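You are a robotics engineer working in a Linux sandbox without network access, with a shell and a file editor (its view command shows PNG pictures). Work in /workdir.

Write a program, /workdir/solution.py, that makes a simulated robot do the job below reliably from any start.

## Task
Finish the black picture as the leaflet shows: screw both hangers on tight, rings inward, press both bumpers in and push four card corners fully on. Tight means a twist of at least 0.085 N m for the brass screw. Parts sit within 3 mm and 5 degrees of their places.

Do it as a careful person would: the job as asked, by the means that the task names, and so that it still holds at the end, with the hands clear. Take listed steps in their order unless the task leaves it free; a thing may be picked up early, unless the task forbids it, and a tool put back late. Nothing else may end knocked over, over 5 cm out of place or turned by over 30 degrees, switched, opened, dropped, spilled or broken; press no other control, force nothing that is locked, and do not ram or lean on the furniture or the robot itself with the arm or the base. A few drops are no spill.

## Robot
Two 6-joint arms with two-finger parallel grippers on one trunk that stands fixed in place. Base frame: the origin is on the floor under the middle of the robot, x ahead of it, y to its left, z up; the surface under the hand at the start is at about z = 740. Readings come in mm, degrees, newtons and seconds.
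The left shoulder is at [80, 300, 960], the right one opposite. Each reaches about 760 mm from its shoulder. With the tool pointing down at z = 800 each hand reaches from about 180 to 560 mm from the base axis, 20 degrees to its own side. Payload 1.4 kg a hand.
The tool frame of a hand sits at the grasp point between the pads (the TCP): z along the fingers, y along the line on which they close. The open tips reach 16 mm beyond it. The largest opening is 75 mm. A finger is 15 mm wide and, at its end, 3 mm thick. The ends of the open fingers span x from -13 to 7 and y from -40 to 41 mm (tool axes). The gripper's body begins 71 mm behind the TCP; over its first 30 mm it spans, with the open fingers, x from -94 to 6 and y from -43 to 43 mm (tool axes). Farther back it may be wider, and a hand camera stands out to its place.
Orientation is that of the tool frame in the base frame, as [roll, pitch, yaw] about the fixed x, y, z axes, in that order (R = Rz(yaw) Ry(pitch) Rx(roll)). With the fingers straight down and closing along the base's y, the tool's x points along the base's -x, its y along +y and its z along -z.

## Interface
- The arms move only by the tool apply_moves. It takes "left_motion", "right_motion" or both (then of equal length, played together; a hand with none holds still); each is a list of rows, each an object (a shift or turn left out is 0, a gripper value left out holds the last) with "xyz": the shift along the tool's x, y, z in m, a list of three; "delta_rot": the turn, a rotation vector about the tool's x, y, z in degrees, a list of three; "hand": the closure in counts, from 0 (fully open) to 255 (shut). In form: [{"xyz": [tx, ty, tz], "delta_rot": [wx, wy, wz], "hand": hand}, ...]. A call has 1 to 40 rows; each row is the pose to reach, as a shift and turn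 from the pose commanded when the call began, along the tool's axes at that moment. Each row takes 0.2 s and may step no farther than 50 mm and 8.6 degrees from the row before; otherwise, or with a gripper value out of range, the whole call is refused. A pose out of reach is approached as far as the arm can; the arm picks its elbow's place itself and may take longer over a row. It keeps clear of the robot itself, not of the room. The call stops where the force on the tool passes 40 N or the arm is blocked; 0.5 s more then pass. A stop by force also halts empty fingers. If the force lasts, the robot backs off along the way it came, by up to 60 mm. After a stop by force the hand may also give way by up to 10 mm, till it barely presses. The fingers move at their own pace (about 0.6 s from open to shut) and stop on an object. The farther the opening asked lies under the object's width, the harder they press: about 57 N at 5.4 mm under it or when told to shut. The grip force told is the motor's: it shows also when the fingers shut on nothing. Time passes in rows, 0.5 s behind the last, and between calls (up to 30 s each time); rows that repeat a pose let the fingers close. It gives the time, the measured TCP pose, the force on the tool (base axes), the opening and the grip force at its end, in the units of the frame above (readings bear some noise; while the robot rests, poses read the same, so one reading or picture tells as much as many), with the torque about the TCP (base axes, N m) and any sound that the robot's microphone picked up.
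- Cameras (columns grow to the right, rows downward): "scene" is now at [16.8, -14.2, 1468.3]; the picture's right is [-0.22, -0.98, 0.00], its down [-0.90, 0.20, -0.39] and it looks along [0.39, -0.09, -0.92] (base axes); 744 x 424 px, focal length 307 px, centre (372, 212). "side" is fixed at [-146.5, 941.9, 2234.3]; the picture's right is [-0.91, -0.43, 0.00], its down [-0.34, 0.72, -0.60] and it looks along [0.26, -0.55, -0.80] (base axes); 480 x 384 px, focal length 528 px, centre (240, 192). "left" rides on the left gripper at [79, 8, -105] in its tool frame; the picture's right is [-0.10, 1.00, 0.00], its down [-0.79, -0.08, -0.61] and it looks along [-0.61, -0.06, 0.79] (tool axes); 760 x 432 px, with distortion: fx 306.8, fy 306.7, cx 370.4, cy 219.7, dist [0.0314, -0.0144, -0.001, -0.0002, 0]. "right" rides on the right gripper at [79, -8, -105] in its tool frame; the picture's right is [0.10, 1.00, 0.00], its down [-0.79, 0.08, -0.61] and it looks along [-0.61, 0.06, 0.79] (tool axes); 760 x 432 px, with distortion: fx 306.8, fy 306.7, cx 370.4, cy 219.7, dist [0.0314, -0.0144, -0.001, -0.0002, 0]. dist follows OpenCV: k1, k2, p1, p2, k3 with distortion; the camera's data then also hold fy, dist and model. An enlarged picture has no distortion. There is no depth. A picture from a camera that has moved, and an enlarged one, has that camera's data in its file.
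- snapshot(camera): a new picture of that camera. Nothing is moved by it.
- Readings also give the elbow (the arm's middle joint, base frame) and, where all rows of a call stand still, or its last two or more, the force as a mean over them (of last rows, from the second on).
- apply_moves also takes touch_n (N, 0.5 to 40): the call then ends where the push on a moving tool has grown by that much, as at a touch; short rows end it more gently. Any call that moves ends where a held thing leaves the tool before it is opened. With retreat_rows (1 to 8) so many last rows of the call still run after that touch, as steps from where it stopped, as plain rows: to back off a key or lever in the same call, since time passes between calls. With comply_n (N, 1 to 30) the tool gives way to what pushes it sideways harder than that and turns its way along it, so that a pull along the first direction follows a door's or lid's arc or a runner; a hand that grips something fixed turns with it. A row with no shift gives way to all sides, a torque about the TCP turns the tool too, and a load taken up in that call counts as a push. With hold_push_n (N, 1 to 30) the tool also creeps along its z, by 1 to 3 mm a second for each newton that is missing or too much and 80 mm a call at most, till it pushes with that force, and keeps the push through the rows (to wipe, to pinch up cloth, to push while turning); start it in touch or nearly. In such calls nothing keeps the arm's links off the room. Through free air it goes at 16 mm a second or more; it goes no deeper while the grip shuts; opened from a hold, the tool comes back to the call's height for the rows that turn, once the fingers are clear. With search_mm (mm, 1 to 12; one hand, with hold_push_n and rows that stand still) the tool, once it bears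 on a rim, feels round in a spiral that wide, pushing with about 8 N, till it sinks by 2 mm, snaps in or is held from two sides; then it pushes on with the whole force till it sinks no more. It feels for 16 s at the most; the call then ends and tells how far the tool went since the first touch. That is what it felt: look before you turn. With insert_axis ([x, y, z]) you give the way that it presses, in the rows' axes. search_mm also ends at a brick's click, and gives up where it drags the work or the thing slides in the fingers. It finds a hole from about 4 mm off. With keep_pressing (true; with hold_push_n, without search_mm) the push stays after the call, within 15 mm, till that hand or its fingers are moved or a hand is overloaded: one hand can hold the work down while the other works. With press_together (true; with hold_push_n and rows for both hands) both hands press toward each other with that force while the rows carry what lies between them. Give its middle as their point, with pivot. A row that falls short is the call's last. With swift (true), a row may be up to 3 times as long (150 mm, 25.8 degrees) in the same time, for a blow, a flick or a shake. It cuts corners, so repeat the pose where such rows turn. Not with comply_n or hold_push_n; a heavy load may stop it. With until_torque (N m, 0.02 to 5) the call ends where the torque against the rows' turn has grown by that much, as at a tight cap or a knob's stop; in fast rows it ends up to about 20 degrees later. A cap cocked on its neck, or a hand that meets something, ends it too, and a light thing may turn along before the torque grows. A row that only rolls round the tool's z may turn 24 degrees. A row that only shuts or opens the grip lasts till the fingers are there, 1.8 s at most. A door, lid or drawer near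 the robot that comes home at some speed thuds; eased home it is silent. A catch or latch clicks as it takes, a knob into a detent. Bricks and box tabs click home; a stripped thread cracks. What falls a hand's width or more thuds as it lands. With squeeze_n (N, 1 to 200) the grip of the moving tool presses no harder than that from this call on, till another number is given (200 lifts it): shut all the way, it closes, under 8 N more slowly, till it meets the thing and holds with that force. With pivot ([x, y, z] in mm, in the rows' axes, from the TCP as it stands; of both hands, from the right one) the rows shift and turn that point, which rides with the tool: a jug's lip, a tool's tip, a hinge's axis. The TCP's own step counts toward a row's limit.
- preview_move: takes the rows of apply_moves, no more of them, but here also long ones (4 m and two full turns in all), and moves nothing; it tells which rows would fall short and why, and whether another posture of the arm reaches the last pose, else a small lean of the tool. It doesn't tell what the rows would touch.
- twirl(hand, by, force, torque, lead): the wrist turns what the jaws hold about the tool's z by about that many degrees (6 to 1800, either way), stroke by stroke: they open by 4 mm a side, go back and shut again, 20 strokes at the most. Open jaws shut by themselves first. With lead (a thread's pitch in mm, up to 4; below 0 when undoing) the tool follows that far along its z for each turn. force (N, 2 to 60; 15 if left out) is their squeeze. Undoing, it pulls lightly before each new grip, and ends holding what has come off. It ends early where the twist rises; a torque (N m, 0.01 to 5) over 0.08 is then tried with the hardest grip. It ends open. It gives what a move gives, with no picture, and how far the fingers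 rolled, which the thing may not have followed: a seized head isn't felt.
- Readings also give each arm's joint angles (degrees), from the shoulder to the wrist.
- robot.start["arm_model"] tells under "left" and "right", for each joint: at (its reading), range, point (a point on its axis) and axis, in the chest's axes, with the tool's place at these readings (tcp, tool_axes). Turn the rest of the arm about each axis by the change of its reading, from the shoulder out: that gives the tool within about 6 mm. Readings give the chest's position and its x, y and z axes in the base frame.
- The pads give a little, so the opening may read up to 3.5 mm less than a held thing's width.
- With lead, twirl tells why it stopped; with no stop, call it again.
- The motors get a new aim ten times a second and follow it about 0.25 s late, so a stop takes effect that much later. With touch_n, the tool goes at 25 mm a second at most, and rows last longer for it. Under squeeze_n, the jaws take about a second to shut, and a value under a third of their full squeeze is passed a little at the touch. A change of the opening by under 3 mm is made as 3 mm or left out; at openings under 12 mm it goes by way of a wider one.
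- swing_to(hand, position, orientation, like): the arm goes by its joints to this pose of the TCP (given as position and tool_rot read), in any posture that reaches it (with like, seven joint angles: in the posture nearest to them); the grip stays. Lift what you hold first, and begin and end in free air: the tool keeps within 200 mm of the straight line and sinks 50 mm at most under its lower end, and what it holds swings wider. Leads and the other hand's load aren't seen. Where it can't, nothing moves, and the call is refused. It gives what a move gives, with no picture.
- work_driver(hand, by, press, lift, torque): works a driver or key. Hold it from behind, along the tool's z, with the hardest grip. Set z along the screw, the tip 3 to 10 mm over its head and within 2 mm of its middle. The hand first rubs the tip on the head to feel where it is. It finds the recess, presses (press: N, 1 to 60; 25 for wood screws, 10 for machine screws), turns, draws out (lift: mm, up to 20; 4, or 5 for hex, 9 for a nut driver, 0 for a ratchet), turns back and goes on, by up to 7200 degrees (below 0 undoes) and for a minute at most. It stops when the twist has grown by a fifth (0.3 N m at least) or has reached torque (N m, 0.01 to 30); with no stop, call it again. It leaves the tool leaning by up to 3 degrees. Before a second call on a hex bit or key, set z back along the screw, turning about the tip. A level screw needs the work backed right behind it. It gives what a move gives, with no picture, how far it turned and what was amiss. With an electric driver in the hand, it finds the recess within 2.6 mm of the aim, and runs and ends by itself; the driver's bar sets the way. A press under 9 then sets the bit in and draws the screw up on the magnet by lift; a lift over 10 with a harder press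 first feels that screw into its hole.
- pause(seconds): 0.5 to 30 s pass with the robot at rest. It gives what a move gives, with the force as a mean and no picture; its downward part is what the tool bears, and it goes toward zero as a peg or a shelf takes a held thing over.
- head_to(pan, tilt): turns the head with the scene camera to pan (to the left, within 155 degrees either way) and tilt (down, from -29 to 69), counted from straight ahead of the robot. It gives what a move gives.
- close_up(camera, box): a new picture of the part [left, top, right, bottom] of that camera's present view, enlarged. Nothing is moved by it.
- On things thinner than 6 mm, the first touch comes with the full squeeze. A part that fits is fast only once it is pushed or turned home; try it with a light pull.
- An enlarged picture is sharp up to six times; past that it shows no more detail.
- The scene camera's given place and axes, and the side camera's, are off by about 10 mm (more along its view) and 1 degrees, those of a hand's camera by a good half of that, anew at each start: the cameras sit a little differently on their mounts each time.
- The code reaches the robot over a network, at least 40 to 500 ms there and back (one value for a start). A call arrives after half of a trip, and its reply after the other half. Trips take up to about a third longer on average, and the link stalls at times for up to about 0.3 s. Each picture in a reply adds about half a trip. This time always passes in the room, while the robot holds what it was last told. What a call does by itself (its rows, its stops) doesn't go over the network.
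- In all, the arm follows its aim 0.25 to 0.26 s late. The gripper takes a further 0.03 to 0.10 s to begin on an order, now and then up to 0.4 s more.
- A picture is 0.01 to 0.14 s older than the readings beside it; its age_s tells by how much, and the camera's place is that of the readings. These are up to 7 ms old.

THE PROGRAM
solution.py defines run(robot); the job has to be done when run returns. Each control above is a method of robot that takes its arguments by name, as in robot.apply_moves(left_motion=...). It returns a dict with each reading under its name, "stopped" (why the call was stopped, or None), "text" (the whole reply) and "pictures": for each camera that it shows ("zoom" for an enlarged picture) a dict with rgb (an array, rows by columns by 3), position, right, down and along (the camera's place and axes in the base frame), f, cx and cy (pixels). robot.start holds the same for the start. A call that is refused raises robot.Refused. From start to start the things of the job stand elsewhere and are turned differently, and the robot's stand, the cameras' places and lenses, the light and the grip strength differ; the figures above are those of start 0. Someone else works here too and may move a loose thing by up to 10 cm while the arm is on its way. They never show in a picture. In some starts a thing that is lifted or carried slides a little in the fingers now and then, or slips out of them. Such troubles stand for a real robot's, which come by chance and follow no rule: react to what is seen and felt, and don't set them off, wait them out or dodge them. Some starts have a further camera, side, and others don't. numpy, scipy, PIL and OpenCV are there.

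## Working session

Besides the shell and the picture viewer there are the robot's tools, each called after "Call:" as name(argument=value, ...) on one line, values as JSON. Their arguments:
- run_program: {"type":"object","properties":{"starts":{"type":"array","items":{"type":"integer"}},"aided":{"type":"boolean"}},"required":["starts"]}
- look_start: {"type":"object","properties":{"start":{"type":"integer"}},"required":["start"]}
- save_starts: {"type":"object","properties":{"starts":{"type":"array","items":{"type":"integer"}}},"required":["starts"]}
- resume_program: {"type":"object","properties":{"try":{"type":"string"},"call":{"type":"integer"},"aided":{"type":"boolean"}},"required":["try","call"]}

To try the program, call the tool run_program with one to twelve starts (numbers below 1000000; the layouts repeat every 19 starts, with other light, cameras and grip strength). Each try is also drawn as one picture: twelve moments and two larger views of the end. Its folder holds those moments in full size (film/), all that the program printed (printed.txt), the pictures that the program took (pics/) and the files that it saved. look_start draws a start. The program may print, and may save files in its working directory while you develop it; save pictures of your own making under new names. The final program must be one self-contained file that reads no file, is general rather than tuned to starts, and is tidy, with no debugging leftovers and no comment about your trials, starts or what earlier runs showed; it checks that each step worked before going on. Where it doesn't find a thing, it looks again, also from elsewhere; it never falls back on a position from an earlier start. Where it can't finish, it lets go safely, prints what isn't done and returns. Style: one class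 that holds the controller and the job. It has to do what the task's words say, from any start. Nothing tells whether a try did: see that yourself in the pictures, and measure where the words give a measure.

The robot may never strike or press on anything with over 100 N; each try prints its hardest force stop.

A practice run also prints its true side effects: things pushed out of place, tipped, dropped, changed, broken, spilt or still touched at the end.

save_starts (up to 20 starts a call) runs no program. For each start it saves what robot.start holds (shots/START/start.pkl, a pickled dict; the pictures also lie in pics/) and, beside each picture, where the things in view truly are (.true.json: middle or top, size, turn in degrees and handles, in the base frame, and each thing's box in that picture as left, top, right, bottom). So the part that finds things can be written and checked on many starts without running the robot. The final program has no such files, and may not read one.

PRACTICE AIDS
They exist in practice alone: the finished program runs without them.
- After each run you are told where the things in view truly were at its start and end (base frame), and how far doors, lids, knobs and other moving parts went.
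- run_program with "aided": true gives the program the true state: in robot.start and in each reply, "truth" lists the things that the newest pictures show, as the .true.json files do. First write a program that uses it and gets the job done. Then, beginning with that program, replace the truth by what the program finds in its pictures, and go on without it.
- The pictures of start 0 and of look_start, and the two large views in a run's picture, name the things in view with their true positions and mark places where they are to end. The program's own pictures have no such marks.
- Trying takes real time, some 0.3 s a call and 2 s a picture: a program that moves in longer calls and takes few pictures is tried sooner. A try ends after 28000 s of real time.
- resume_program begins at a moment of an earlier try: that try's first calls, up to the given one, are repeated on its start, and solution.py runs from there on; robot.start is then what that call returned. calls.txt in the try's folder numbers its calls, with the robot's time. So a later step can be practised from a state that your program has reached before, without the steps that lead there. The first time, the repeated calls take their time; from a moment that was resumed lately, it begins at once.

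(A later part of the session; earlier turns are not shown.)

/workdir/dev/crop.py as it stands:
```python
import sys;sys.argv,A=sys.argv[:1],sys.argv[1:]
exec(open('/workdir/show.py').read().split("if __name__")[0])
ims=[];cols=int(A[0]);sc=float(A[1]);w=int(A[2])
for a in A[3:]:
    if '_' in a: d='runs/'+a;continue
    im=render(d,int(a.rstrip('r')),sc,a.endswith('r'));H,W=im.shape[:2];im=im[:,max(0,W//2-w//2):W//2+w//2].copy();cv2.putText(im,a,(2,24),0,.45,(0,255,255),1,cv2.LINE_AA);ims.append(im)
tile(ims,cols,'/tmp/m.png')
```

```bash
cd /workdir; sed -n 60,178p src/b_shapes.py; ./lg 045_start89 84 100 all | cut -c1-170
```

```text
TABLE_Z, BOARD_Z, PICTURE_Z = 740.0, 751.0, 824.0
PICTURE_HALF, PICTURE_THICKNESS = np.array([125.0, 100.0]), 22.0
SCREW_HOLES = ((35.0, 85.0), (35.0, -85.0))
BUMPER_HOLES = ((-110.0, 30.0), (-110.0, -30.0))
SCREW_TRAVEL, CRADLE_TRAVEL = 9.45, 43.0
QUADRANTS = ((1, 1), (-1, 1), (-1, -1), (1, -1))
UPRIGHT, ROUND = np.eye(4), turn('z', np.arange(0.0, 360, 10))
ALL_ROUND, SLANTS = np.arange(-180.0, 180, 5), np.arange(-50.0, 51, 10)

# The picture's origin is in the middle of its back, with x toward its top.
PICTURE = shape('picture', [], 5, [(rectangle(123.5, 98.5), 1), (rectangle(11.2, 25.8, 53.1), 1)]
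                + [(circle(2.6, *hole, count=16), -1) for hole in SCREW_HOLES + BUMPER_HOLES])
TAPED_PICTURE = shape('picture', [], 3, PICTURE.loops + [(rectangle(102.6, 77.85), 0), (rectangle(80.25, 55.95), 0)])
# How yellow its back is: the rim, the tape, the panel and the label, as (near, far, half width, shade).
PICTURE_PATTERN = ((-125, 125, 100, 1.0), (-105, 105, 79, 2.0), (-81, 81, 56, 0.9), (50, 72, 25, 0.0))

# Of each part: the turns that leave it alike, how far it wobbles in the fingers,
# the range of its tints, the score that marks a find, its holds, the ways in which it may rest, those in which it
# waits for a new hold, the tilts from which it drops into these, and the cores over which a fingertip can drag it.
RING_PLANE = shift(13.6, 0, 3) @ turn('y', -56)
RING = carry(RING_PLANE, np.vstack([(0, -7, 0), (0, -9.5, 0), np.roll(circle(9.5, 10.8, count=12), 3, 0)[:7],
                                    (0, 9.5, 0), (0, 7, 0)]))
RING_HOLDS = pinches(RING_PLANE @ shift(8.5) @ turn('y', 56), 21.6, (0.5, 0, 10), ALL_ROUND, 25)
HANGER = shape('hanger', [brick((-8.4, 15.4), (-7.2, 7.2), (0, 1.55)), brick((11.5, 15.5), (-7.2, 7.2), (1.55, 4.4))]
               + wire(RING, 1.1), 1.2, [(circle(3.17, z=1.55, count=16), 0), (circle(3.17, count=16)[::-1], 0)],
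               alike=UPRIGHT[None], wobble=(0.8, 0.9, 0.8, 2.5, 2.5, 4), tints=((-1, -1), (0.26, 0.42)), sure=0.6,
               tilts=turn('y', np.array([0.0, 14, 28])), holds=RING_HOLDS + pinches(shift(-1, 0, 0.7), 14.4, (0, 0, 12), ALL_ROUND, 25))
ASKEW = (25, -25, 155, -155)
HANGER.holds += pinches(RING_PLANE @ shift(8) @ turn('y', 56), 21.6, (0, 0, 11), SLANTS, 12, ASKEW, 3.5, 0.3)
HANGER.holds += pinches(shift(-3, 0, 0.7), 14.4, (0, 0, 11), SLANTS - 60, 12, ASKEW, 5, 0.3)
for place in (RING_PLANE @ shift(17.5) @ turn('y', 90), shift(-4, 0, 0.8) @ turn('y', -90)):
    HANGER.holds += pinches(place @ turn('z', 90), 2, (0, 0, 11), SLANTS, 25, worth=0.33)
    for lean in (0, 20, -20):
        HANGER.holds += pinches(place @ shift(z=1.5) @ turn('y', lean) @ turn('z', 90), 2, (0, 0, 12.5), SLANTS[1::2], 25,
                                (0, 180) + ASKEW, 4.5, 0.25 - abs(lean) / 300)
HANGER.holds += [hold for aside in (-3, 0, 3.5) for hold in pinches(
    RING_PLANE @ shift(9) @ turn('y', 56), 21.6, (aside, 0, 12.5), SLANTS, 25, play=3, worth=0.7)]
HANGER.rests = resting(HANGER, UPRIGHT, turn('y', 60), turn('y', 210), turn('x', 80), turn('x', -80))
HANGER.waits, HANGER.cores = HANGER.rests[:2], [(2, 0, 0.8), carry(RING_PLANE, (10.5, 0, 0))]

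SCREW = shape('screw', [lathe((1.8, 0), (2.5, 0.9), (2.5, 12)), lathe((4.5, 12), (4.5, 14.8), (3.6, 16))], 0.7,
              [(circle(radius, z=16, count=16), 0) for radius in (2.85, 3.6)], alike=ROUND, wobble=(0.6, 0.5, 0.6, 4, 4, 1),
              tints=((0, 0.6), (2, 4)), sure=0.6, tilts=[UPRIGHT],
              holds=pinches(shift(z=13.4), 9, (0, 0, 11.5), ALL_ROUND, 25, (0,)))
SCREW.holds += pinches(shift(z=14.5), 9, (0, 0, 13.3), SLANTS, 25, (0,), 3, 0.6)
SCREW.holds += [hold for sign in (1, -1) for pitch in np.arange(30.0, 111, 10) for hold in pinches(
    shift(z=13.4), 9, (sign * np.interp(pitch, (55, 105), (3.6, -3.6)) - 0.5, 0, 12.7), [sign * pitch], 25, (0,), 5, 0.9)]
SCREW.rests = resting(SCREW, UPRIGHT, turn('y', 80), turn('y', 180), turn('y', 13))
SCREW.waits, SCREW.cores = SCREW.rests[:2], [(0, 0, 13)]
SCREW_HEAD = shape('screw head', SCREW.pieces[1:], 0.7, SCREW.loops[:1])

BUMPER = shape('bumper', [lathe((1, 0), (2.4, 2.4), (2.4, 6)), lathe((7.5, 6), (7.5, 13), (5.3, 15.6))], 1,
               [(circle(5.3, z=15.6, count=16), 0)], alike=ROUND, wobble=(0.6, 0.5, 0.6, 2, 2, 1),
               tints=((-0.2, -0.3), (0.2, 0.32)), sure=0.65, tilts=turn('y', np.array([0.0, 14, -14])),
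               holds=pinches(shift(z=10), 15, (0, 0, 12), ALL_ROUND, 25, (0,)))
BUMPER.holds += pinches(shift(z=11.8), 15, (0, 0, 12.5), SLANTS, 25, (0,), 3.5, 0.7)
BUMPER.holds += pinches(shift(z=8.5), 15, (0, 0, 12), SLANTS + 180, 25, (0,), worth=0.9)
BUMPER.rests = resting(BUMPER, UPRIGHT, turn('y', 90), turn('y', 180), turn('y', 43))
BUMPER.waits, BUMPER.cores = BUMPER.rests[:2], [(0, 0, 10)]

# A corner stands on its mouth with its tip along z. It is held by its faces or, very gently, by a wall's ends.
CORNER_FACE = np.array([(x, 13.55, z) for x, z in ((-34.2, 0), (-36.8, 3.6), (0, 40.3), (36.8, 3.6), (34.2, 0))])
CORNER_FACES = [CORNER_FACE, CORNER_FACE * (-1, -1, 1)]
CORNER_TIP, CORNER_DEPTH = np.array([0, 0, 40.3]), 37.8
CORNER = shape('corner', [np.vstack(CORNER_FACES)], 2, [(face, 0) for face in CORNER_FACES],
               alike=turn('z', np.array([0.0, 180])), wobble=(1.2, 0.6, 1.2, 0.4, 1.5, 1), tints=((0.08, 0.15), (0.45, 0.58)), sure=0.7,
               tilts=[UPRIGHT] + [turn('y', way) @ turn('x', -28) @ turn('y', -way) for way in (0, 110, -110)],
               holds=pinches(shift(z=31), 27, (0, 0, 11), np.arange(-50.0, 51, 10), 18, (0,))
               + pinches(shift(25, 0, 7), 27, (0, 0, 11), np.arange(80.0, 151, 10), 10)
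               + [hold for wall in (45, -45) for pitch in np.arange(-40.0, 71, 5) for hold in pinches(
                   shift(z=3.55) @ turn('y', wall) @ shift(0, 2, 23) @ turn('y', -90) @ turn('x', -90),
                   52, (0, 0, np.interp(pitch, (20, 60), (4, 10))), [pitch], 9)])
CORNER.rests = resting(CORNER, turn('x', 90), UPRIGHT, turn('y', 135))
CORNER.waits, CORNER.cores = CORNER.rests[:1], [(0, 0, 20)]
CORNER_TOP = shape('corner face', [], 2, CORNER.loops)
CORNER_LIP = shape('corner lip', [], 2, [(face[::2] * (1, 1, 0.001), 0) for face in CORNER_FACES])

PARTS_BOARD = shape('parts board', [], 8, [(rectangle(129.7, 109.6), 0)])
CORNER_BOARD = shape('corner board', [], 8, [(rectangle(119.7, 109.4), 0)])
CRADLE = shape('cradle', [brick((-139, 139), (-22, 22), (-84, -10))], 4, alike=UPRIGHT[None],
               holds=pinches(shift(-134, 0, -19), 44, (0, 0, 10), SLANTS, 200)
               + pinches(shift(-135, 0, -16), 44, (-5, 0, 10), SLANTS, 200, worth=0.9))
LEAFLET_LEAN = turn('y', 31)
LEAFLET = shape('leaflet', [carry(LEAFLET_LEAN, brick((0, 1), (-212, 212), (0, 300)))], 12)
BLOCK = shape('tool block', [brick((-35, 35), (-52.5, 52.5), (0, 70))], 4, [(circle(5, z=70, count=12), -1)])
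BLOCK_HOLE = shape('hole', [], 1, [(circle(5, z=64), -1)])
DRIVER = shape('driver', [np.vstack([circle(radius, 15 * x, 15 * y, z, 12) for x, y in QUADRANTS
                                     for radius, z in ((2, 111), (6, 115), (6, 216), (2, 220))])], 4,
               alike=turn('z', np.array([0.0, 90, 180, 270])),
               holds=pinches(shift(z=172), 42, (-6, 0, -4), np.arange(-90.0, -34, 5), 200, (0,), 0))
DRIVER.room = (-26, -24, 60), (26, 24, 222)
DRIVER.few = np.vstack([DRIVER.few, brick((0,), (0,), range(0, 100, 12)), circle(28, z=100, count=8)])
BIT = shape('bit', [lathe((0.7, 0), (2.65, 6.5), (2.65, 23.5)), lathe((3.05, 23.5), (3.05, 60))], 0.7)
FINGER_END = np.array([(6.3, 0, -6), (6.3, 0, 13.2), (4.5, 0, 15), (-5.3, 0, 15), (-24, 0, -6),
                       (5.8, 6, -6), (5.8, 2.3, 13), (4.2, 1.8, 14.7), (-5.3, 1.8, 14.7), (-22, 4, -6)])
FINGER = np.vstack([FINGER_END, brick((-70, 7), (0, 26), (-60,))])
PALM = brick((-94, 8), (-66, 66), (-100, -60))
FINGERS = shape('fingers', [(FINGER_END + (0, FULL_OPENING / 2, 0)) * (1, sign, 1) for sign in (1, -1)], 0.5)


def corner_seat(quadrant):
    """The pose of a fitted corner in the picture's axes."""
    return (shift(*PICTURE_HALF * quadrant, -PICTURE_THICKNESS / 2) @ turn('z', np.degrees(np.arctan2(*quadrant[::-1])))
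            @ turn('y', 90) @ turn('z', 90) @ shift(z=-CORNER_DEPTH))


def corner_entries():
    """Poses, from its seat, in which a corner hangs partly on; and how much worse each is than straight and deep."""
    poses, costs = [], []
    for skew, aside, depth in itertools.product((0, 9, -9, 17, -17, 25, -25), (0, 8, -8, 15, -15, 19, -19), (15, 19, 23)):
        widest = max(depth * np.tan(np.radians(45 + sign * skew)) + sign * aside for sign in (1, -1))
        if abs(aside) + depth < CORNER_DEPTH - 3 and widest < 33:
            poses.append(shift(z=CORNER_DEPTH) @ turn('y', skew) @ shift(-aside, 0, -depth))
            costs.append(0.01 * abs(skew) + 0.005 * abs(aside) + 0.03 * (23 - depth))
    return np.array(poses), np.array(costs)


84:STEP mount_hanger right screw # 108 182.8
right screw: the fingers cannot get there
track [-0.1 -0.3 0 0 0 0] 0.92 0.94 tilt 0.02 v 58
review left hanger [-0.4 0.1 0 0 0 -0.2] 0.72 0.81 v 59
review left screw [-0.1 -0.1 0 -0.9 0.2 0.1] 0.8 1.0 v 60
SEAT upper left corner [0.6 0.6 0.2 1] False v 61 TRUE [-49.8 183.2 -59] yaw -175.0 tilt 90
92:STEP mount_hanger right screw # 113 194.9
right screw: the fingers cannot get there
track [0 0 0 0 0 0] 0.91 0.94 tilt 0.02 v 62
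97:STEP mount_hanger right screw # 114 194.9
right screw: the fingers cannot get there
```

```bash
cd /workdir; ./lg 045_start89 1 27 all | cut -c1-150 | head -30; ./lg 045_start87 26 122 all | cut -c1-140
```

```text
board 0.8 1.0 750.6 [4 0.3 -0.4 0.1 0 1.7]
board 0.87 1.0 750.5 [2 -0.4 -0.5 0 0 -0.8]
spot screw [451.2 -439.7 750.5] 1.0 0.72 v 5
spot screw [294.7 -421.7 750.6] 1.0 0.77 v 5
spot hanger [311.6 -478.2 750.8] 1.0 0.68 v 5
spot bumper [337.4 -371.5 740] 1.0 0.84 v 5
spot hanger [311.7 -478.4 750.5] 1.0 0.67 v 5
spot bumper [262.3 -455 739.8] 1.0 0.54 v 5
spot bumper [338.6 -370.9 739.9] 1.0 0.65 v 5
spot bumper [262.2 -454.9 740] 1.0 0.54 v 5
spot hanger [311.6 -478.3 750.7] 1.0 0.69 v 5
spot hanger [512.9 -431.9 740.1] 1.0 0.65 v 6
spot hanger [505.6 -425.6 750.6] 1.0 0.65 v 6
spot bumper [262.2 -454.7 740.1] 1.0 0.84 v 8
spot bumper [262.2 -454.9 739.9] 1.0 0.84 v 8
spot corner [332.6 175.5 750.9] 1.0 0.69 v 9
spot corner [450.3 184.8 751.1] 1.0 0.74 v 9
spot corner [343.1 76.5 750.3] 1.0 0.9 v 9
spot corner [458.2 86.8 751.1] 1.0 0.88 v 9
spot corner [335 176 750.4] 1.0 0.86 v 9
spot corner [342.8 76.4 750.9] 1.0 0.88 v 9
spot corner [450.7 185.4 750.3] 1.0 0.84 v 9
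spot corner [458.7 86.8 750.2] 1.0 0.9 v 9
spot corner [335.1 75.7 779.2] -0.7 0.77 v 9
spot corner [454.1 86.4 751] 1.0 0.73 v 9
27:STEP draw_picture cradle # 40 91.1
26:STEP draw_picture cradle # 46 113.9
27:STEP mount_hanger left screw # 46 113.9
28:move left hanger right 21.6 20.0 1.18 # 46 113.9
first left hanger [-1 -2.6 0.6 0.4 0.5 -0.4] 0.76 v 30
see left hanger [-1 2 1.2 -0.1 -0.5 0.4] 0.58 1.0 v 31
see left hanger [-0.5 1.6 1.3 -0.4 -0.3 0.1] 0.55 1.0 v 32
pinch 0.22 1 w 22.0 [-0.3 0.1 -0.4 -0.4 -0.1 0.2]
held [-0.2 0 -0.6 -0.4 -0.6 -0.1] 0.53 0.53 0.9 22.0 v 33
held [0.1 0 -0.2 0.5 -0.1 0.3] 0.55 0.55 0.92 22.0 v 34
picture [0.3 0.2 1 0.1 -0.1 0] 0.81 0.46 v 35
swoop [-1.7 -0.6 1.6] # 59
picture [-0.1 0.7 0.9 0.1 0 0] 0.82 0.41 v 36
swoop [0.4 -1.4 1.7] # 61
picture [-0.2 0.8 0.9 0 -0.1 0] 0.82 0.41 v 37
swoop [1.6 0.1 -0.8] # 63
held [0 0 -0.1 -0.1 -0.2 -0.1] 0.55 0.55 0.91 22.0 v 38
picture [-0.2 0.7 0.7 0 0 0] 0.79 0.4 v 39
gauge [1.6 0.3 -0.6]
picture [-0.2 0.7 0.7 0 0 0] 0.79 0.4 v 40
slid [1.6 -0.6 0.2 0.5 -0.3 -0.2] # 66
picture [-0.3 0.8 0.6 0 0.1 0] 0.8 0.4 v 41
slid [-0.1 0 1.6 0.2 -0.4 -0.1] # 69
picture [-0.1 0.4 0.7 0.2 0 0] 0.79 0.43 v 42
see left hanger [-1.6 4.5 0 0 0 2.9] 0.28 1.0 v 43
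left screw: the hanger is not where it was
track [0 0 0 0 0 0] 0.87 1.0 tilt 0.42 v 44
review left hanger [-6.3 6.5 0 0 0 0.1] 0.33 1.0 v 45
SEAT upper left corner [0.6 0.6 0.1 1] False v 46
spot hanger [431.2 -69.9 837.3] 0.5 0.49 v 47
spot hanger [431.2 -73 837.3] 0.49 0.46 v 47
spot hanger [367.3 35.8 834.1] 0.17 0.47 v 47
spot hanger [456.6 38.3 750.1] 0.17 0.47 v 47
spot hanger [448.8 -50.5 837.1] 0.49 0.45 v 47
spot hanger [367.1 35.9 834.1] 0.16 0.49 v 48
spot hanger [458.7 38.1 750.1] 0.17 0.46 v 48
spot hanger [456.5 38.4 750.1] 0.17 0.47 v 49
spot hanger [367.2 35.8 834.1] 0.17 0.49 v 49
spot hanger [368.1 36 834.1] 0.17 0.47 v 51
spot hanger [431.9 -69.9 837.3] 0.49 0.5 v 52
spot hanger [432 -69.7 837.3] 0.5 0.5 v 52
spot hanger [432 -69.9 837.3] 0.5 0.48 v 52
spot hanger [432.1 -69.8 837.2] 0.51 0.49 v 52
spot hanger [431.4 -69.5 837.5] 0.5 0.51 v 52
spot hanger [432.1 -91.8 837.4] 0.5 0.46 v 54
spot hanger [431.2 -75.7 837.6] 0.49 0.45 v 54
spot hanger [432.1 -69.8 837.3] 0.5 0.5 v 56
spot hanger [367.9 35.8 834.1] 0.17 0.48 v 56
spot hanger [520.7 -73.8 749.9] 0.18 0.48 v 58
spot hanger [520.6 -50.9 749.9] 0.18 0.48 v 58
spot hanger [529.9 -52.7 833.9] 0.18 0.55 v 58
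spot hanger [432.8 1.2 837.3] 0.5 0.49 v 62
spot hanger [432.8 1.9 837.3] 0.5 0.54 v 62
spot hanger [397.8 36.1 750] 0.22 0.48 v 62
spot hanger [449.9 -50.5 837.4] 0.48 0.46 v 62
spot hanger [450 -50.5 837.3] 0.48 0.45 v 62
spot hanger [432.8 1.9 837.3] 0.5 0.53 v 62
spot hanger [447.6 -50.5 837.3] 0.5 0.47 v 62
spot hanger [432.7 1.7 837.3] 0.5 0.54 v 62
spot hanger [432.8 1.2 837.3] 0.5 0.49 v 62
spot hanger [447.6 -50.4 837.4] 0.5 0.47 v 62
spot hanger [295.5 111.3 759.6] 0.17 0.45 v 64
89:STEP mount_hanger left screw # 116 360.0
90:move left hanger right 2 0.0 0.22 relay # 116 360.0
first left hanger [-2.5 -1.8 0.3 -0.3 1.2 0.1] 0.73 v 67
see left hanger [-0.7 -1.1 -1.2 0.3 1.1 0.2] 0.57 1.0 v 68
see left hanger [0.7 0.8 0 -1 -0.5 0.1] 0.61 0.93 v 69
pinch 0.69 5 w 3.7 [-0.2 0.3 1.9 -0.6 -0.2 0.4]
held [0.1 0.6 0 -0.1 0.4 -0.7] 0.21 0.21 0.77 3.1 v 70
left screw: the hanger is not seen in the hand
track [0 0 0 0 0 0] 0.88 1.0 tilt 0.42 v 71
review left screw [0 -0.1 0 0 0 -24] 0.71 1.0 v 72
spot hanger [233.9 -444.6 740.1] 1.0 0.66 v 73
spot hanger [234 -444.7 739.8] 1.0 0.66 v 73
103:STEP mount_hanger left screw # 139 404.4
104:move left hanger right 2 0.0 0.21 relay # 139 404.4
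first left hanger [-2.7 0.5 -1 0.7 1.1 0.1] 0.78 v 74
see left hanger [-0.2 1.3 -1.3 -0.6 0.7 0.3] 0.65 0.95 v 75
see left hanger [-1.9 2.2 0.2 -0.7 0.9 -6] 0.55 0.88 v 76
pinch 0.3 5 w 3.4 [-0.1 0 1.6 0.1 0.1 0.2]
held [0.1 -0.2 0 0.4 0.4 0.6] 0.2 0.2 0.84 3.1 v 77
left screw: the hanger is not seen in the hand
track [0 0 0 0 0 0] 0.87 1.0 tilt 0.42 v 78
review left screw [0 0 0 0 0 -29.9] 0.73 1.0 v 79
spot hanger [233.2 -443.6 740.1] 1.0 0.68 v 80
spot hanger [233.3 -443.7 739.9] 1.0 0.68 v 80
spot hanger [233 -443.3 740.3] 1.0 0.69 v 80
118:STEP mount_hanger left screw # 161 449.3
119:move left hanger right 2 0.0 0.22 relay # 161 449.3
first left hanger [-2 -2.2 0.4 0.6 1.4 -1.5] 0.63 v 81
see left hanger [-1.3 -0.4 -0.9 1.1 -0.2 0] 0.6 1.0 v 82
see left hanger [-1.6 -0.3 -1.7 0.5 -0.3 0.7] 0.62 1.0 v 83
```

```bash
cd /workdir; python3 dev/crop.py 3 0.66 760 045_start87 33 38 41 42 43 44; ./lg 045_start87 122 232 all | grep -v "spot\|swoop\|picture" | cut -c1-130
```

```text
see left hanger [-1.6 -0.3 -1.7 0.5 -0.3 0.7] 0.62 1.0 v 83
pinch 0.79 3 w 3.1 [0.3 0.3 -0.6 -0.5 -0.1 0.1]
held [0.5 0.5 1.2 1 0.2 -0.1] 0.42 SLID 0.62 0.86 3.1 v 84
held [0.3 -0.3 0.1 -0.7 -1.6 0.5] 0.65 0.65 0.79 3.1 v 85
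126:move left hanger right 21.6 30.0 1.02 # 178 490.2
first left hanger [-0.7 -0.8 0.6 -0.6 -0.8 0.8] 0.76 v 86
see left hanger [-0.6 0 -0.1 0.7 0 0.1] 0.56 1.0 v 87
see left hanger [0.7 -0.7 -0.4 -0.1 0 0.3] 0.6 1.0 v 88
pinch 0.81 4 w 22.0 [0.5 0 -0.4 0 0 -0.1]
held [-1 0.2 -0.5 0.1 0 -0.1] 0.69 0.69 0.92 22.0 v 89
held [0.1 -0.1 -0.1 0.1 0 0.2] 0.64 0.64 0.92 22.0 v 90
held [-0.2 0 0.3 -0.1 0 -0.1] 0.59 0.59 0.92 22.0 v 94
gauge [-1 -1.7 4.9]
held [0 -0.1 -0.2 0.1 0 -0.3] 0.47 0.47 0.95 22.0 v 97
gauge [2.6 1.2 1.7]
slid [2.5 4.6 0.2 0.6 -0.3 0.5] # 205
slid [-0.1 1.4 0.1 0.2 -0.5 0.1] # 210
slid [-0.4 -0.3 -0.7 -0.3 0.1 -0.1] # 217
see left hanger [-0.4 -8.1 0 0.1 0.1 1.2] 0.31 1.0 v 103
left screw: the hanger is not where it was
track [0 0 0 0 0 0] 0.85 1.0 tilt 0.43 v 104
review left hanger [0.6 -9.3 0 0 0 -1.1] 0.54 1.0 v 105
SEAT upper left corner [0.6 0.6 0.1 1] False v 106
161:STEP mount_hanger left screw # 225 552.2
162:move left hanger right 21.6 20.0 1.14 # 225 552.2
first left hanger [-1.6 2.2 0.1 -0.1 0.8 0.8] 0.63 v 107
see left hanger [-0.4 1.3 -0.7 0.9 0 0.3] 0.43 1.0 v 108
see left hanger [0.1 1 -0.2 0.4 0.1 1.3] 0.31 1.0 v 109
pinch 0.84 3 w 0.0 [0 0 -1.7 0.1 0.1 0.1]
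left screw: the fingers missed the hanger
track [0 0 0 0 0 0] 0.87 1.0 tilt 0.42 v 110
review left hanger [-0.3 -0.5 0 0 0 1.2] 0.35 1.0 v 111
SEAT upper left corner [0.6 0.6 0.1 1] False v 112
182:STEP mount_hanger left screw # 240 574.9
183:move left hanger left 21.6 -30.0 0.84 # 240 574.9
first left hanger [-0.1 0 0 0.2 0.4 -0.8] 0.76 v 114
see left hanger [0.3 -1 0.2 1.2 0.7 0.2] 0.58 1.0 v 115
see left hanger [0.7 -1 -0.9 0.7 0.3 0.2] 0.56 1.0 v 116
pinch 0.8 3 w 22.0 [-1 0 -0.9 0.1 0 0]
held [-0.3 -0.2 0 1.3 0.9 -0.4] 0.57 0.57 0.93 22.0 v 117
held [0.1 0 0.1 0.2 0 0.3] 0.57 0.57 0.92 22.0 v 118
held [0.2 -0.4 -0.2 -0.8 -0.7 -0.7] 0.51 0.51 0.93 22.0 v 122
gauge [1.6 -2.8 5.4]
held [-0.4 0.3 -0.2 -0.3 0.3 0.7] 0.39 0.39 0.93 22.0 v 125
gauge [0.3 -1.2 4.2]
held [0.1 0.1 -0.4 0.6 -1.4 0.5] 0.42 0.42 0.94 22.0 v 128
gauge [-0.9 -2 1.2]
slid [-1 -4 0.2 -2 0.4 -0.9] # 270
slid [0.3 -3.5 0.1 -1.7 0.1 -0.5] # 275
slid [0.4 -3.5 0.1 -1.7 0.1 -0.6] # 276
see left hanger [2.9 3.6 0 0 0 8.8] 0.25 0.98 v 134
left screw: the hanger is not where it was
track [0 0 0 0 0 0] 0.85 1.0 tilt 0.41 v 135
review left hanger [1.8 9 0 0 0 -11.6] 0.35 1.0 v 136
SEAT upper left corner [0.6 0.6 0.1 1] False v 137
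230:STEP mount_hanger right screw # 285 641.8
231:move right hanger left 14.4 -35.0 1.18 relay # 285 641.8
first right hanger [0.1 0.7 0.8 0.4 0.2 -1.1] 0.75 v 139
```

View /tmp/m.png

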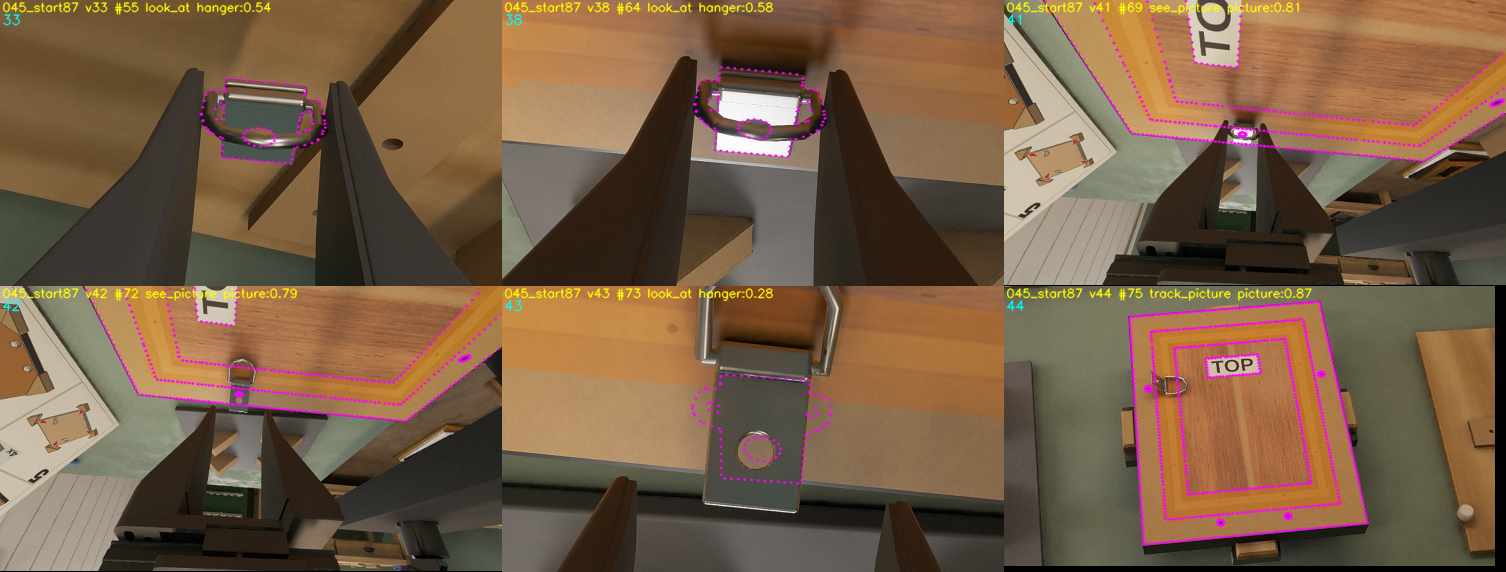

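```bash
cd /workdir; python3 dev/crop.py 4 0.5 760 045_start87 94 101 102 103 105 109 122 128 131 133 134 136; ./lg 045_start87 132 156 all | grep -v "spot" | cut -c1-130; cat src/d_motion.py
```

```text
held [0.1 -0.1 -0.1 0.1 0 0.2] 0.64 0.64 0.92 22.0 v 90
picture [-0.5 0.3 0.7 0.1 0 0.1] 0.73 0.47 v 91
swoop [2.1 2.3 6.9] # 194
picture [-0.4 0.2 0.9 0 0 -0.1] 0.74 0.38 v 92
swoop [0.8 1.3 4.8] # 196
picture [-0.2 -0.3 0.8 0 0 0] 0.75 0.39 v 93
swoop [-1.3 -1.3 4.4] # 198
held [-0.2 0 0.3 -0.1 0 -0.1] 0.59 0.59 0.92 22.0 v 94
picture [-0.5 0.1 0.4 -0.1 0.1 0] 0.79 0.4 v 95
gauge [-1 -1.7 4.9]
picture [-0.5 0 0.5 -0.1 0.1 0] 0.78 0.4 v 96
swoop [2.7 1.1 1.9] # 202
held [0 -0.1 -0.2 0.1 0 -0.3] 0.47 0.47 0.95 22.0 v 97
picture [-0.4 0.1 0.7 0 0 -0.1] 0.76 0.39 v 98
gauge [2.6 1.2 1.7]
picture [-0.4 0.1 0.7 0 0 -0.1] 0.76 0.39 v 99
slid [2.5 4.6 0.2 0.6 -0.3 0.5] # 205
picture [0.1 -1.2 0.7 0 0.1 -0.1] 0.78 0.41 v 100
slid [-0.1 1.4 0.1 0.2 -0.5 0.1] # 210
picture [0.7 -1.1 0.6 0 0 -0.1] 0.8 0.41 v 101
slid [-0.4 -0.3 -0.7 -0.3 0.1 -0.1] # 217
picture [-0.2 0.3 0.9 0.1 0 0.1] 0.78 0.46 v 102
see left hanger [-0.4 -8.1 0 0.1 0.1 1.2] 0.31 1.0 v 103
left screw: the hanger is not where it was
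class PictureFitter:
    """The robot's controller and the job."""

    def __init__(self, robot):
        self.robot = robot
        self.reply = robot.start
        self.arms = [self.new_arm('right', -1), self.new_arm('left', 1)]
        self.lenses = dict(robot.start['pictures'])
        self.boxes = {}
        self.parts = []
        self.let_downs = []
        self.snags = []
        self.setbacks = 0
        self.upset = False
        self.picture = None
        self.scene_pose = None
        self.random = np.random.default_rng(0)
        self.take_in(robot.start)

    # ------------------------------------------------------------ readings

    def new_arm(self, name, side):
        picture = self.robot.start['pictures'].get(name) or self.robot.snapshot(camera=name)['pictures'][name]
        read = self.read_pose(name)
        return Record(name=name, side=side, mount=inverse(read) @ self.given_pose(picture),
                      faults=FAULT_MEAN.copy(), sightings=[], finger_sighting=None, calibrated=False,
                      aim=arm_joints(side, read), slack=np.zeros(6), stiction=STICTION.copy(), held=None, grip=None,
                      weight=0.0, pressing=np.zeros(6), rest=np.array([52.0 * side, -22, 112, 84, 0, -20 * side]))

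    @staticmethod
    def given_pose(picture):
        return pose_of(picture['position'], np.c_[picture['right'], picture['down'], picture['along']])

    def read_pose(self, name):
        axes = Rotation.from_euler('xyz', self.reply[name + '_tool_rot'], degrees=True).as_matrix()
        return pose_of(self.reply[name + '_position'], axes)

    def take_in(self, reply):
        self.reply = reply
        for arm in self.arms:
            arm.joints = arm_joints(arm.side, self.read_pose(arm.name))
            arm.opening = reply[arm.name + '_grip_width']
            arm.force = np.array(reply[arm.name + '_contact_force'])

    def other(self, arm):
        return self.arms[arm is self.arms[0]]

    def tool(self, arm, joints=None, faults=None, slack=0.0):
        """Where the tool truly is at these joint readings, by default the present ones."""
        faults = arm.faults if faults is None else faults
        joints, slack, pressing = (arm.joints, arm.slack[0], arm.pressing) if joints is None else (joints, slack, 0.0)
        true = joints + joint_errors(arm.side, faults, joints, slack, self.burden(arm, joints) + pressing)
        return foot_pose(arm.side, faults) @ arm_frames(arm.side, true)[0]

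    def camera(self, arm):
        """The true pose of the hand's camera in tool axes."""
        return arm.mount @ twist(arm.faults[MOUNT])

    def joints_for(self, arm, tool):
        """The joint readings at which the tool truly has this pose."""
        true = arm_joints(arm.side, inverse(foot_pose(arm.side, arm.faults)) @ tool)
        rough = true - joint_errors(arm.side, arm.faults, true)
        return true - joint_errors(arm.side, arm.faults, rough, 0.0, self.burden(arm, rough))

    # ------------------------------------------------------------ free space

    def set_box(self, name, pose, low, high):
        low, high = np.array(low, float), np.array(high, float)
        self.boxes[name] = (inverse(pose @ shift(*(low + high) / 2)), (high - low) / 2)

    @staticmethod
    def box_distance(box, points):
        beyond = np.abs(points @ box[0][:3, :3].T + box[0][:3, 3]) - box[1]
        outside = np.maximum(beyond, 0)
        deepest = np.maximum(np.maximum(beyond[..., 0], beyond[..., 1]), beyond[..., 2])
        return np.sqrt(np.einsum('...i,...i', outside, outside)) + np.minimum(deepest, 0)

    @staticmethod
    def limit_margin(joints):
        return np.minimum(joints - JOINT_LOW, JOINT_HIGH - joints).min(-1)

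    def spheres(self, arm, joints, opening=None):
        """Centres and radii of spheres over the hand, the wrist and, as the last seven, the forearm."""
        tool, _, elbow, wrist = arm_frames(arm.side, joints + joint_errors(arm.side, arm.faults, joints))
        hand = hand_spheres(arm.side, arm.opening if opening is None else opening)
        motors = np.array([(0, 0, 0, 48), (45, 0, -35, 38), (55, 0, -WRIST, 42)])
        forearm = np.linspace(elbow, wrist[..., :3, 3], 7, endpoint=False, axis=-2)
        centres = np.concatenate([carry(tool, hand[:, :3]), carry(wrist, motors[:, :3]), forearm], -2)
        return centres, np.r_[hand[:, 3], motors[:, 3], 55, 50, np.full(5, 42)]

    def obstacles(self, ignore=()):
        """The boxes round everything known, but for the named things."""
        boxes = [box for name, box in self.boxes.items() if name not in ignore]
        for part in self.parts:
            if part.name not in ignore and part.pose is not None and not any(arm.held is part for arm in self.arms):
                for points in filter(len, (part.model.pieces[0], np.vstack([np.zeros((0, 3))] + part.model.pieces[1:]))):
                    axes = part.pose @ RING_PLANE if part.model is HANGER and len(points) > 8 else part.pose
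                    local = carry(inverse(axes) @ part.pose, points)
                    boxes.append((inverse(axes @ shift(*(local.min(0) + local.max(0)) / 2)), np.ptp(local, axis=0) / 2))
        return boxes

    def clearance(self, arm, joints, opening=None, ignore=(), loaded=False, fine=False):
        """For each row of joints, how far the arm keeps from everything known; below 0 it doesn't fit.

        For fine work, the other arm is taken to be parked and the fingertips' distances count several times.
        """
        joints = np.atleast_2d(joints)
        result = np.full(len(joints), -99.0)
        valid = np.flatnonzero(self.limit_margin(joints) > 0)
        if len(valid) == 0:
            return result
        joints = joints[valid]
        centres, radii = self.spheres(arm, joints, opening)
        room = (self.box_distance(SHELF, centres) - radii).min(1)
        _, shoulder, elbow, _ = arm_frames(arm.side, joints)
        bulk = np.flatnonzero(radii[:-7] > 9)
        for point in [shoulder - (0, 0, 55), *np.linspace(shoulder, elbow, 5)]:
            room = np.minimum(room, (norm(centres[:, bulk] - point[:, None]) - radii[bulk] - 48).min(1))
        bulk = np.flatnonzero(radii > 9)
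        other = self.other(arm)
        for point, radius in zip(*self.spheres(other, other.rest if fine else other.joints)):
            if radius > 25:
                room = np.minimum(room, (norm(centres[:, bulk] - point) - radii[bulk] - radius - 45).min(1))
        centres = carry(foot_pose(arm.side, arm.faults), centres)
        if loaded and arm.held:
            load = arm.held.model.few
            centres = np.concatenate([centres, carry(self.tool(arm, joints) @ arm.grip, load)], 1)
            radii = np.r_[radii, np.ones(len(load))]
        gain = np.clip(20 / radii, 1, 8) if fine else 1
        for box in self.obstacles(ignore):
            near = np.flatnonzero(self.box_distance(box, centres[:, [0, 46, 52, 58, -1]]).min(1) < 170)
            if len(near):
                room[near] = np.minimum(room[near], ((self.box_distance(box, centres[near]) - radii) * gain).min(1))
        result[valid] = room
        return result

    def in_sight(self, eyes, point, ignore=(), margin=3):
        """Which of the eyes see the point past everything known."""
        line = np.linspace(point + 12 * unit(eyes - point), eyes, 40, axis=-2)
        boxes = [SHELF] + [box for name, box in self.boxes.items() if name not in ignore]
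        return np.min([self.box_distance(box, line).min(-1) for box in boxes], 0) > margin

    def plan_path(self, arm, goal):
        """Joint waypoints from here to the goal that keep well clear of everything known."""
        ends = np.clip([arm.joints, goal], JOINT_LOW + 0.1, JOINT_HIGH - 0.1)
        end_tools = self.tool(arm, ends)
        end_room = self.clearance(arm, ends, loaded=True)
        random = np.random.default_rng(0)
        for margin, count in ((18, 60), (12, 200), (5, 400)):
            margin += 0 if arm.calibrated else 25
            lifted = self.joints_for(arm, shift(z=np.array([25.0, 60, 120]))[:, None] @ end_tools).reshape(-1, 6)
            drawn = self.joints_for(arm, end_tools @ shift(z=np.array([-40.0, -100]))[:, None]).reshape(-1, 6)
            between = ends[0] + (ends[1] - ends[0]) * random.random((count, 6))
            between += random.normal((0, -12, 0, 0, 0, 0), (15, 25, 30, 30, 20, 20), (count, 6)) * random.random((count, 1))
            nodes = np.vstack([lifted, drawn, between])
            free = (self.limit_margin(nodes) > 2) & (self.clearance(arm, nodes, loaded=True) > margin)
            nodes = np.vstack([ends, nodes[free]])
            cost = norm((nodes[:, None] - nodes) * (1.3, 1.2, 1, 1, 1, 1)) + 5
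            cost[np.diag_indices(len(nodes))] = 0
            passed = set()
            for _ in range(400):
                before = dijkstra(cost, indices=0, return_predecessors=True)[1]
                route = [1]
                while route[0] > 0:
                    route.insert(0, before[route[0]])
                if route[0] < 0:
                    break
                legs = [leg for leg in zip(route, route[1:]) if leg not in passed]
                if not legs:
                    return nodes[route]
                a, b = legs[-1]
                leg = np.linspace(nodes[a], nodes[b], int(cost[a, b] / 2.5) + 2)
                away = norm(self.tool(arm, leg)[:, None, :3, 3] - end_tools[:, :3, 3])
                wanted = np.minimum(margin, (end_room - 1.5 + 0.12 * away).min(1))
                if (self.clearance(arm, leg, loaded=True) >= wanted).all():
                    passed.add((a, b))
                else:
                    cost[a, b] = cost[b, a] = 0
        return None

    # ------------------------------------------------------------ moving

    def send(self, arm, aims, opening=None, **options):
        """Plays joint aims as rows. Tells whether they all ran."""
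        aims = np.vstack([arm.aim, np.clip(aims, JOINT_LOW + 0.3, JOINT_HIGH - 0.3)])
        poses = arm_frames(arm.side, aims)[0]
        counts = 1 + (norm(gap(poses[1:], poses[:-1]).reshape(-1, 2, 3)) / LONGEST_ROW).max(1).astype(int)
        aims = np.vstack([np.linspace(a, b, count + 1)[1:] for a, b, count in zip(aims, aims[1:], counts)])
        for first in range(0, len(aims), 40):
            batch = aims[first:first + 40]
            poses = inverse(arm_frames(arm.side, arm.aim)[0]) @ arm_frames(arm.side, batch)[0]
            rows = [{'xyz': (step[:3] / 1000).tolist(), 'delta_rot': step[3:].tolist()}
                    for step in gap(poses, np.eye(4)).round(4)]
            if opening is not None:
                rows[0]['hand'] = round(255 * (1 - opening / FULL_OPENING))
            self.take_in(self.robot.apply_moves(**{arm.name + '_motion': rows}, **options))
            if self.reply['stopped'] or 'out of reach' in self.reply['text']:
                arm.aim, arm.slack, arm.pressing = arm.joints, np.zeros(6), np.zeros(6)
                return False
            arm.aim = batch[-1]
        return True

    def rows_along(self, arm, waypoints, stride):
        """Joint rows along the waypoints that start and end gently, stride mm apart at the most."""
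        fine = np.vstack([np.linspace(a, b, 30) for a, b in zip(waypoints, waypoints[1:])])
        poses = arm_frames(arm.side, fine)[0]
        steps = gap(poses[1:], poses[:-1])
        spent = np.r_[0, np.cumsum(np.maximum(norm(steps[:, :3]) / stride, norm(steps[:, 3:]) / min(7, stride / 2)))]
        ease = min(0.4, spent[-1] / 4)
        marks = np.linspace(ease, spent[-1] - ease, int(np.ceil(spent[-1] - 2 * ease)) + 1)
        marks = np.r_[marks, spent[-1]] if spent[-1] > 1 else spent[-1:]
        return np.array([np.interp(marks, spent, column) for column in fine.T]).T

    @staticmethod
    def burden(arm, joints):
        """The joint torques that bear the load in the hand."""
        if not arm.weight:
            return np.zeros(6)
        return force_torques(arm.side, joints, carry(arm.grip, arm.held.model.middle), (0, 0, arm.weight))

    def droop(self, arm, joints):
        """By how much the joints must aim beyond their place to bear the load in the hand."""
        return self.burden(arm, joints) / STIFFNESS

    def push(self, arm, tool, point, force, stride=10.0, hold=0):
        """Aims the joints so that the tool, were it at this pose, would press with the force at its point."""
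        joints = self.joints_for(arm, tool)
        arm.pressing = force_torques(arm.side, joints, point, np.array(force, float))
        aim = joints + self.droop(arm, joints) + arm.pressing * (1 / STIFFNESS + np.r_[0, arm.faults[SAG], 0])
        return self.send(arm, np.vstack([self.rows_along(arm, [arm.aim, aim], stride)] + [aim] * hold))

    def follow(self, arm, rows, opening=None, learn=1.0):
        """Takes the joints through the rows, aiming ahead of each joint by its friction.

        Learn is the share of the lag at the end that later aims make up for: none where the way may end in a touch.
        """
        slacks, slack, before = [], arm.slack, arm.joints
        for row in rows:
            slack, before = np.where(np.abs(row - before) > 0.015, np.sign(row - before), slack), row
            slacks.append(slack)
        aims = rows + np.array(slacks) * arm.stiction + self.droop(arm, rows)
        lead_in = self.rows_along(arm, [arm.aim, aims[0]], 40)[:-1]
        reversed_by, arm.pressing = slack - arm.slack, np.zeros(6)
        if not self.send(arm, np.vstack([lead_in, aims, aims[-1], aims[-1]]), opening):
            return False
        arm.slack = slack
        lag = rows[-1] - arm.joints
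        if np.abs(lag).max() < 3:
            arm.stiction = np.clip(arm.stiction + 0.03 * learn * np.clip(lag, -0.4, 0.4) * reversed_by, 0.08, 0.8)
            arm.aim = arm.aim + learn * (arm.joints + slack * arm.stiction + self.droop(arm, arm.joints) - arm.aim)
        return True

    def travel(self, arm, goal, opening=None):
        """Goes to the joint goal by a free way."""
        path = self.plan_path(arm, goal)
        return path is not None and self.follow(arm, self.rows_along(arm, path, 36 if arm.held else 42), opening)

    def glide(self, arm, *tools, stride=12.0, opening=None, learn=1.0):
        """Goes in straight lines through the tool poses."""
        tools = [self.tool(arm), *tools]
        poses = [stepped(a, gap(b, a) * share) for a, b in zip(tools, tools[1:]) for share in (0.25, 0.5, 0.75, 1)]
        path = np.vstack([arm.joints, self.joints_for(arm, np.array(poses))])
        return self.follow(arm, self.rows_along(arm, path, stride), opening, learn)

    def swoop(self, arm, tool, point, height, learn):
        """Comes down to that height over the tool pose, turning a little about the point so that no joint sticks."""
        end = shift(z=height) @ tool
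        out = unit(arm_frames(arm.side, arm.joints)[3][:3, 3] * (1, 1, 0) - (80, 300 * arm.side, 0))
        twists = [np.r_[0, 0, 12, 2 * out + pitch * np.cross((0, 0, 1), out) + (0, 0, 2)] for pitch in (1, -1)]
        starts = np.array([stepped(tool @ shift(*point), step) for step in twists]) @ shift(*-point)
        turns = np.abs(self.joints_for(arm, starts) - self.joints_for(arm, tool))[:, 1:4].min(1)
        return self.glide(arm, starts[turns.argmax()], end, stride=2.2, learn=learn)

    def settle(self, arm, tool, point, tolerance, weights=(1, 1, 0.4)):
        """Nudges the tool until its point (tool axes) is where it would be at the given pose. Gives the error left."""
        goal, weights = tool @ shift(*point), np.r_[weights, 0.25, 0.25, 0.25]
        for attempt in range(20):
            error = gap(goal, self.tool(arm) @ shift(*point)) * weights
            if max(norm(error[:3]), 1.5 * norm(error[3:])) < tolerance * (1 + attempt / 16) or attempt == 19:
                return norm(error[:3])
            poses = self.tool(arm, arm.joints + np.vstack([np.zeros(6), 0.1 * np.eye(6)])) @ shift(*point)
            slopes = (gap(poses[1:], poses[0]) * weights * 10).T
            aim = arm.aim + 0.8 * np.linalg.solve(slopes.T @ slopes + 0.08 * np.eye(6), slopes.T @ error)
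            if np.abs(aim - arm.joints - self.droop(arm, arm.joints)).max() > 2.5:
                return norm(error[:3])
            self.send(arm, np.array([aim, aim]))

    def nudge(self, arm, step, stride=2.5):
        """Shifts the aim by a small step from where it is."""
        change = self.joints_for(arm, shift(*step) @ self.tool(arm)) - self.joints_for(arm, self.tool(arm))
        return self.send(arm, self.rows_along(arm, [arm.aim, arm.aim + change], stride))

    def set_jaws(self, arm, opening, squeeze=200.0):
        self.send(arm, np.array([arm.aim] * 2), min(opening, FULL_OPENING), squeeze_n=squeeze)

    def park(self, arm):
        """Folds the arm away, out of the scene camera's view and the other arm's way."""
        return np.abs(arm.joints - arm.rest).max() < 4 or self.travel(arm, arm.rest) or self.travel(arm, arm.rest)
```

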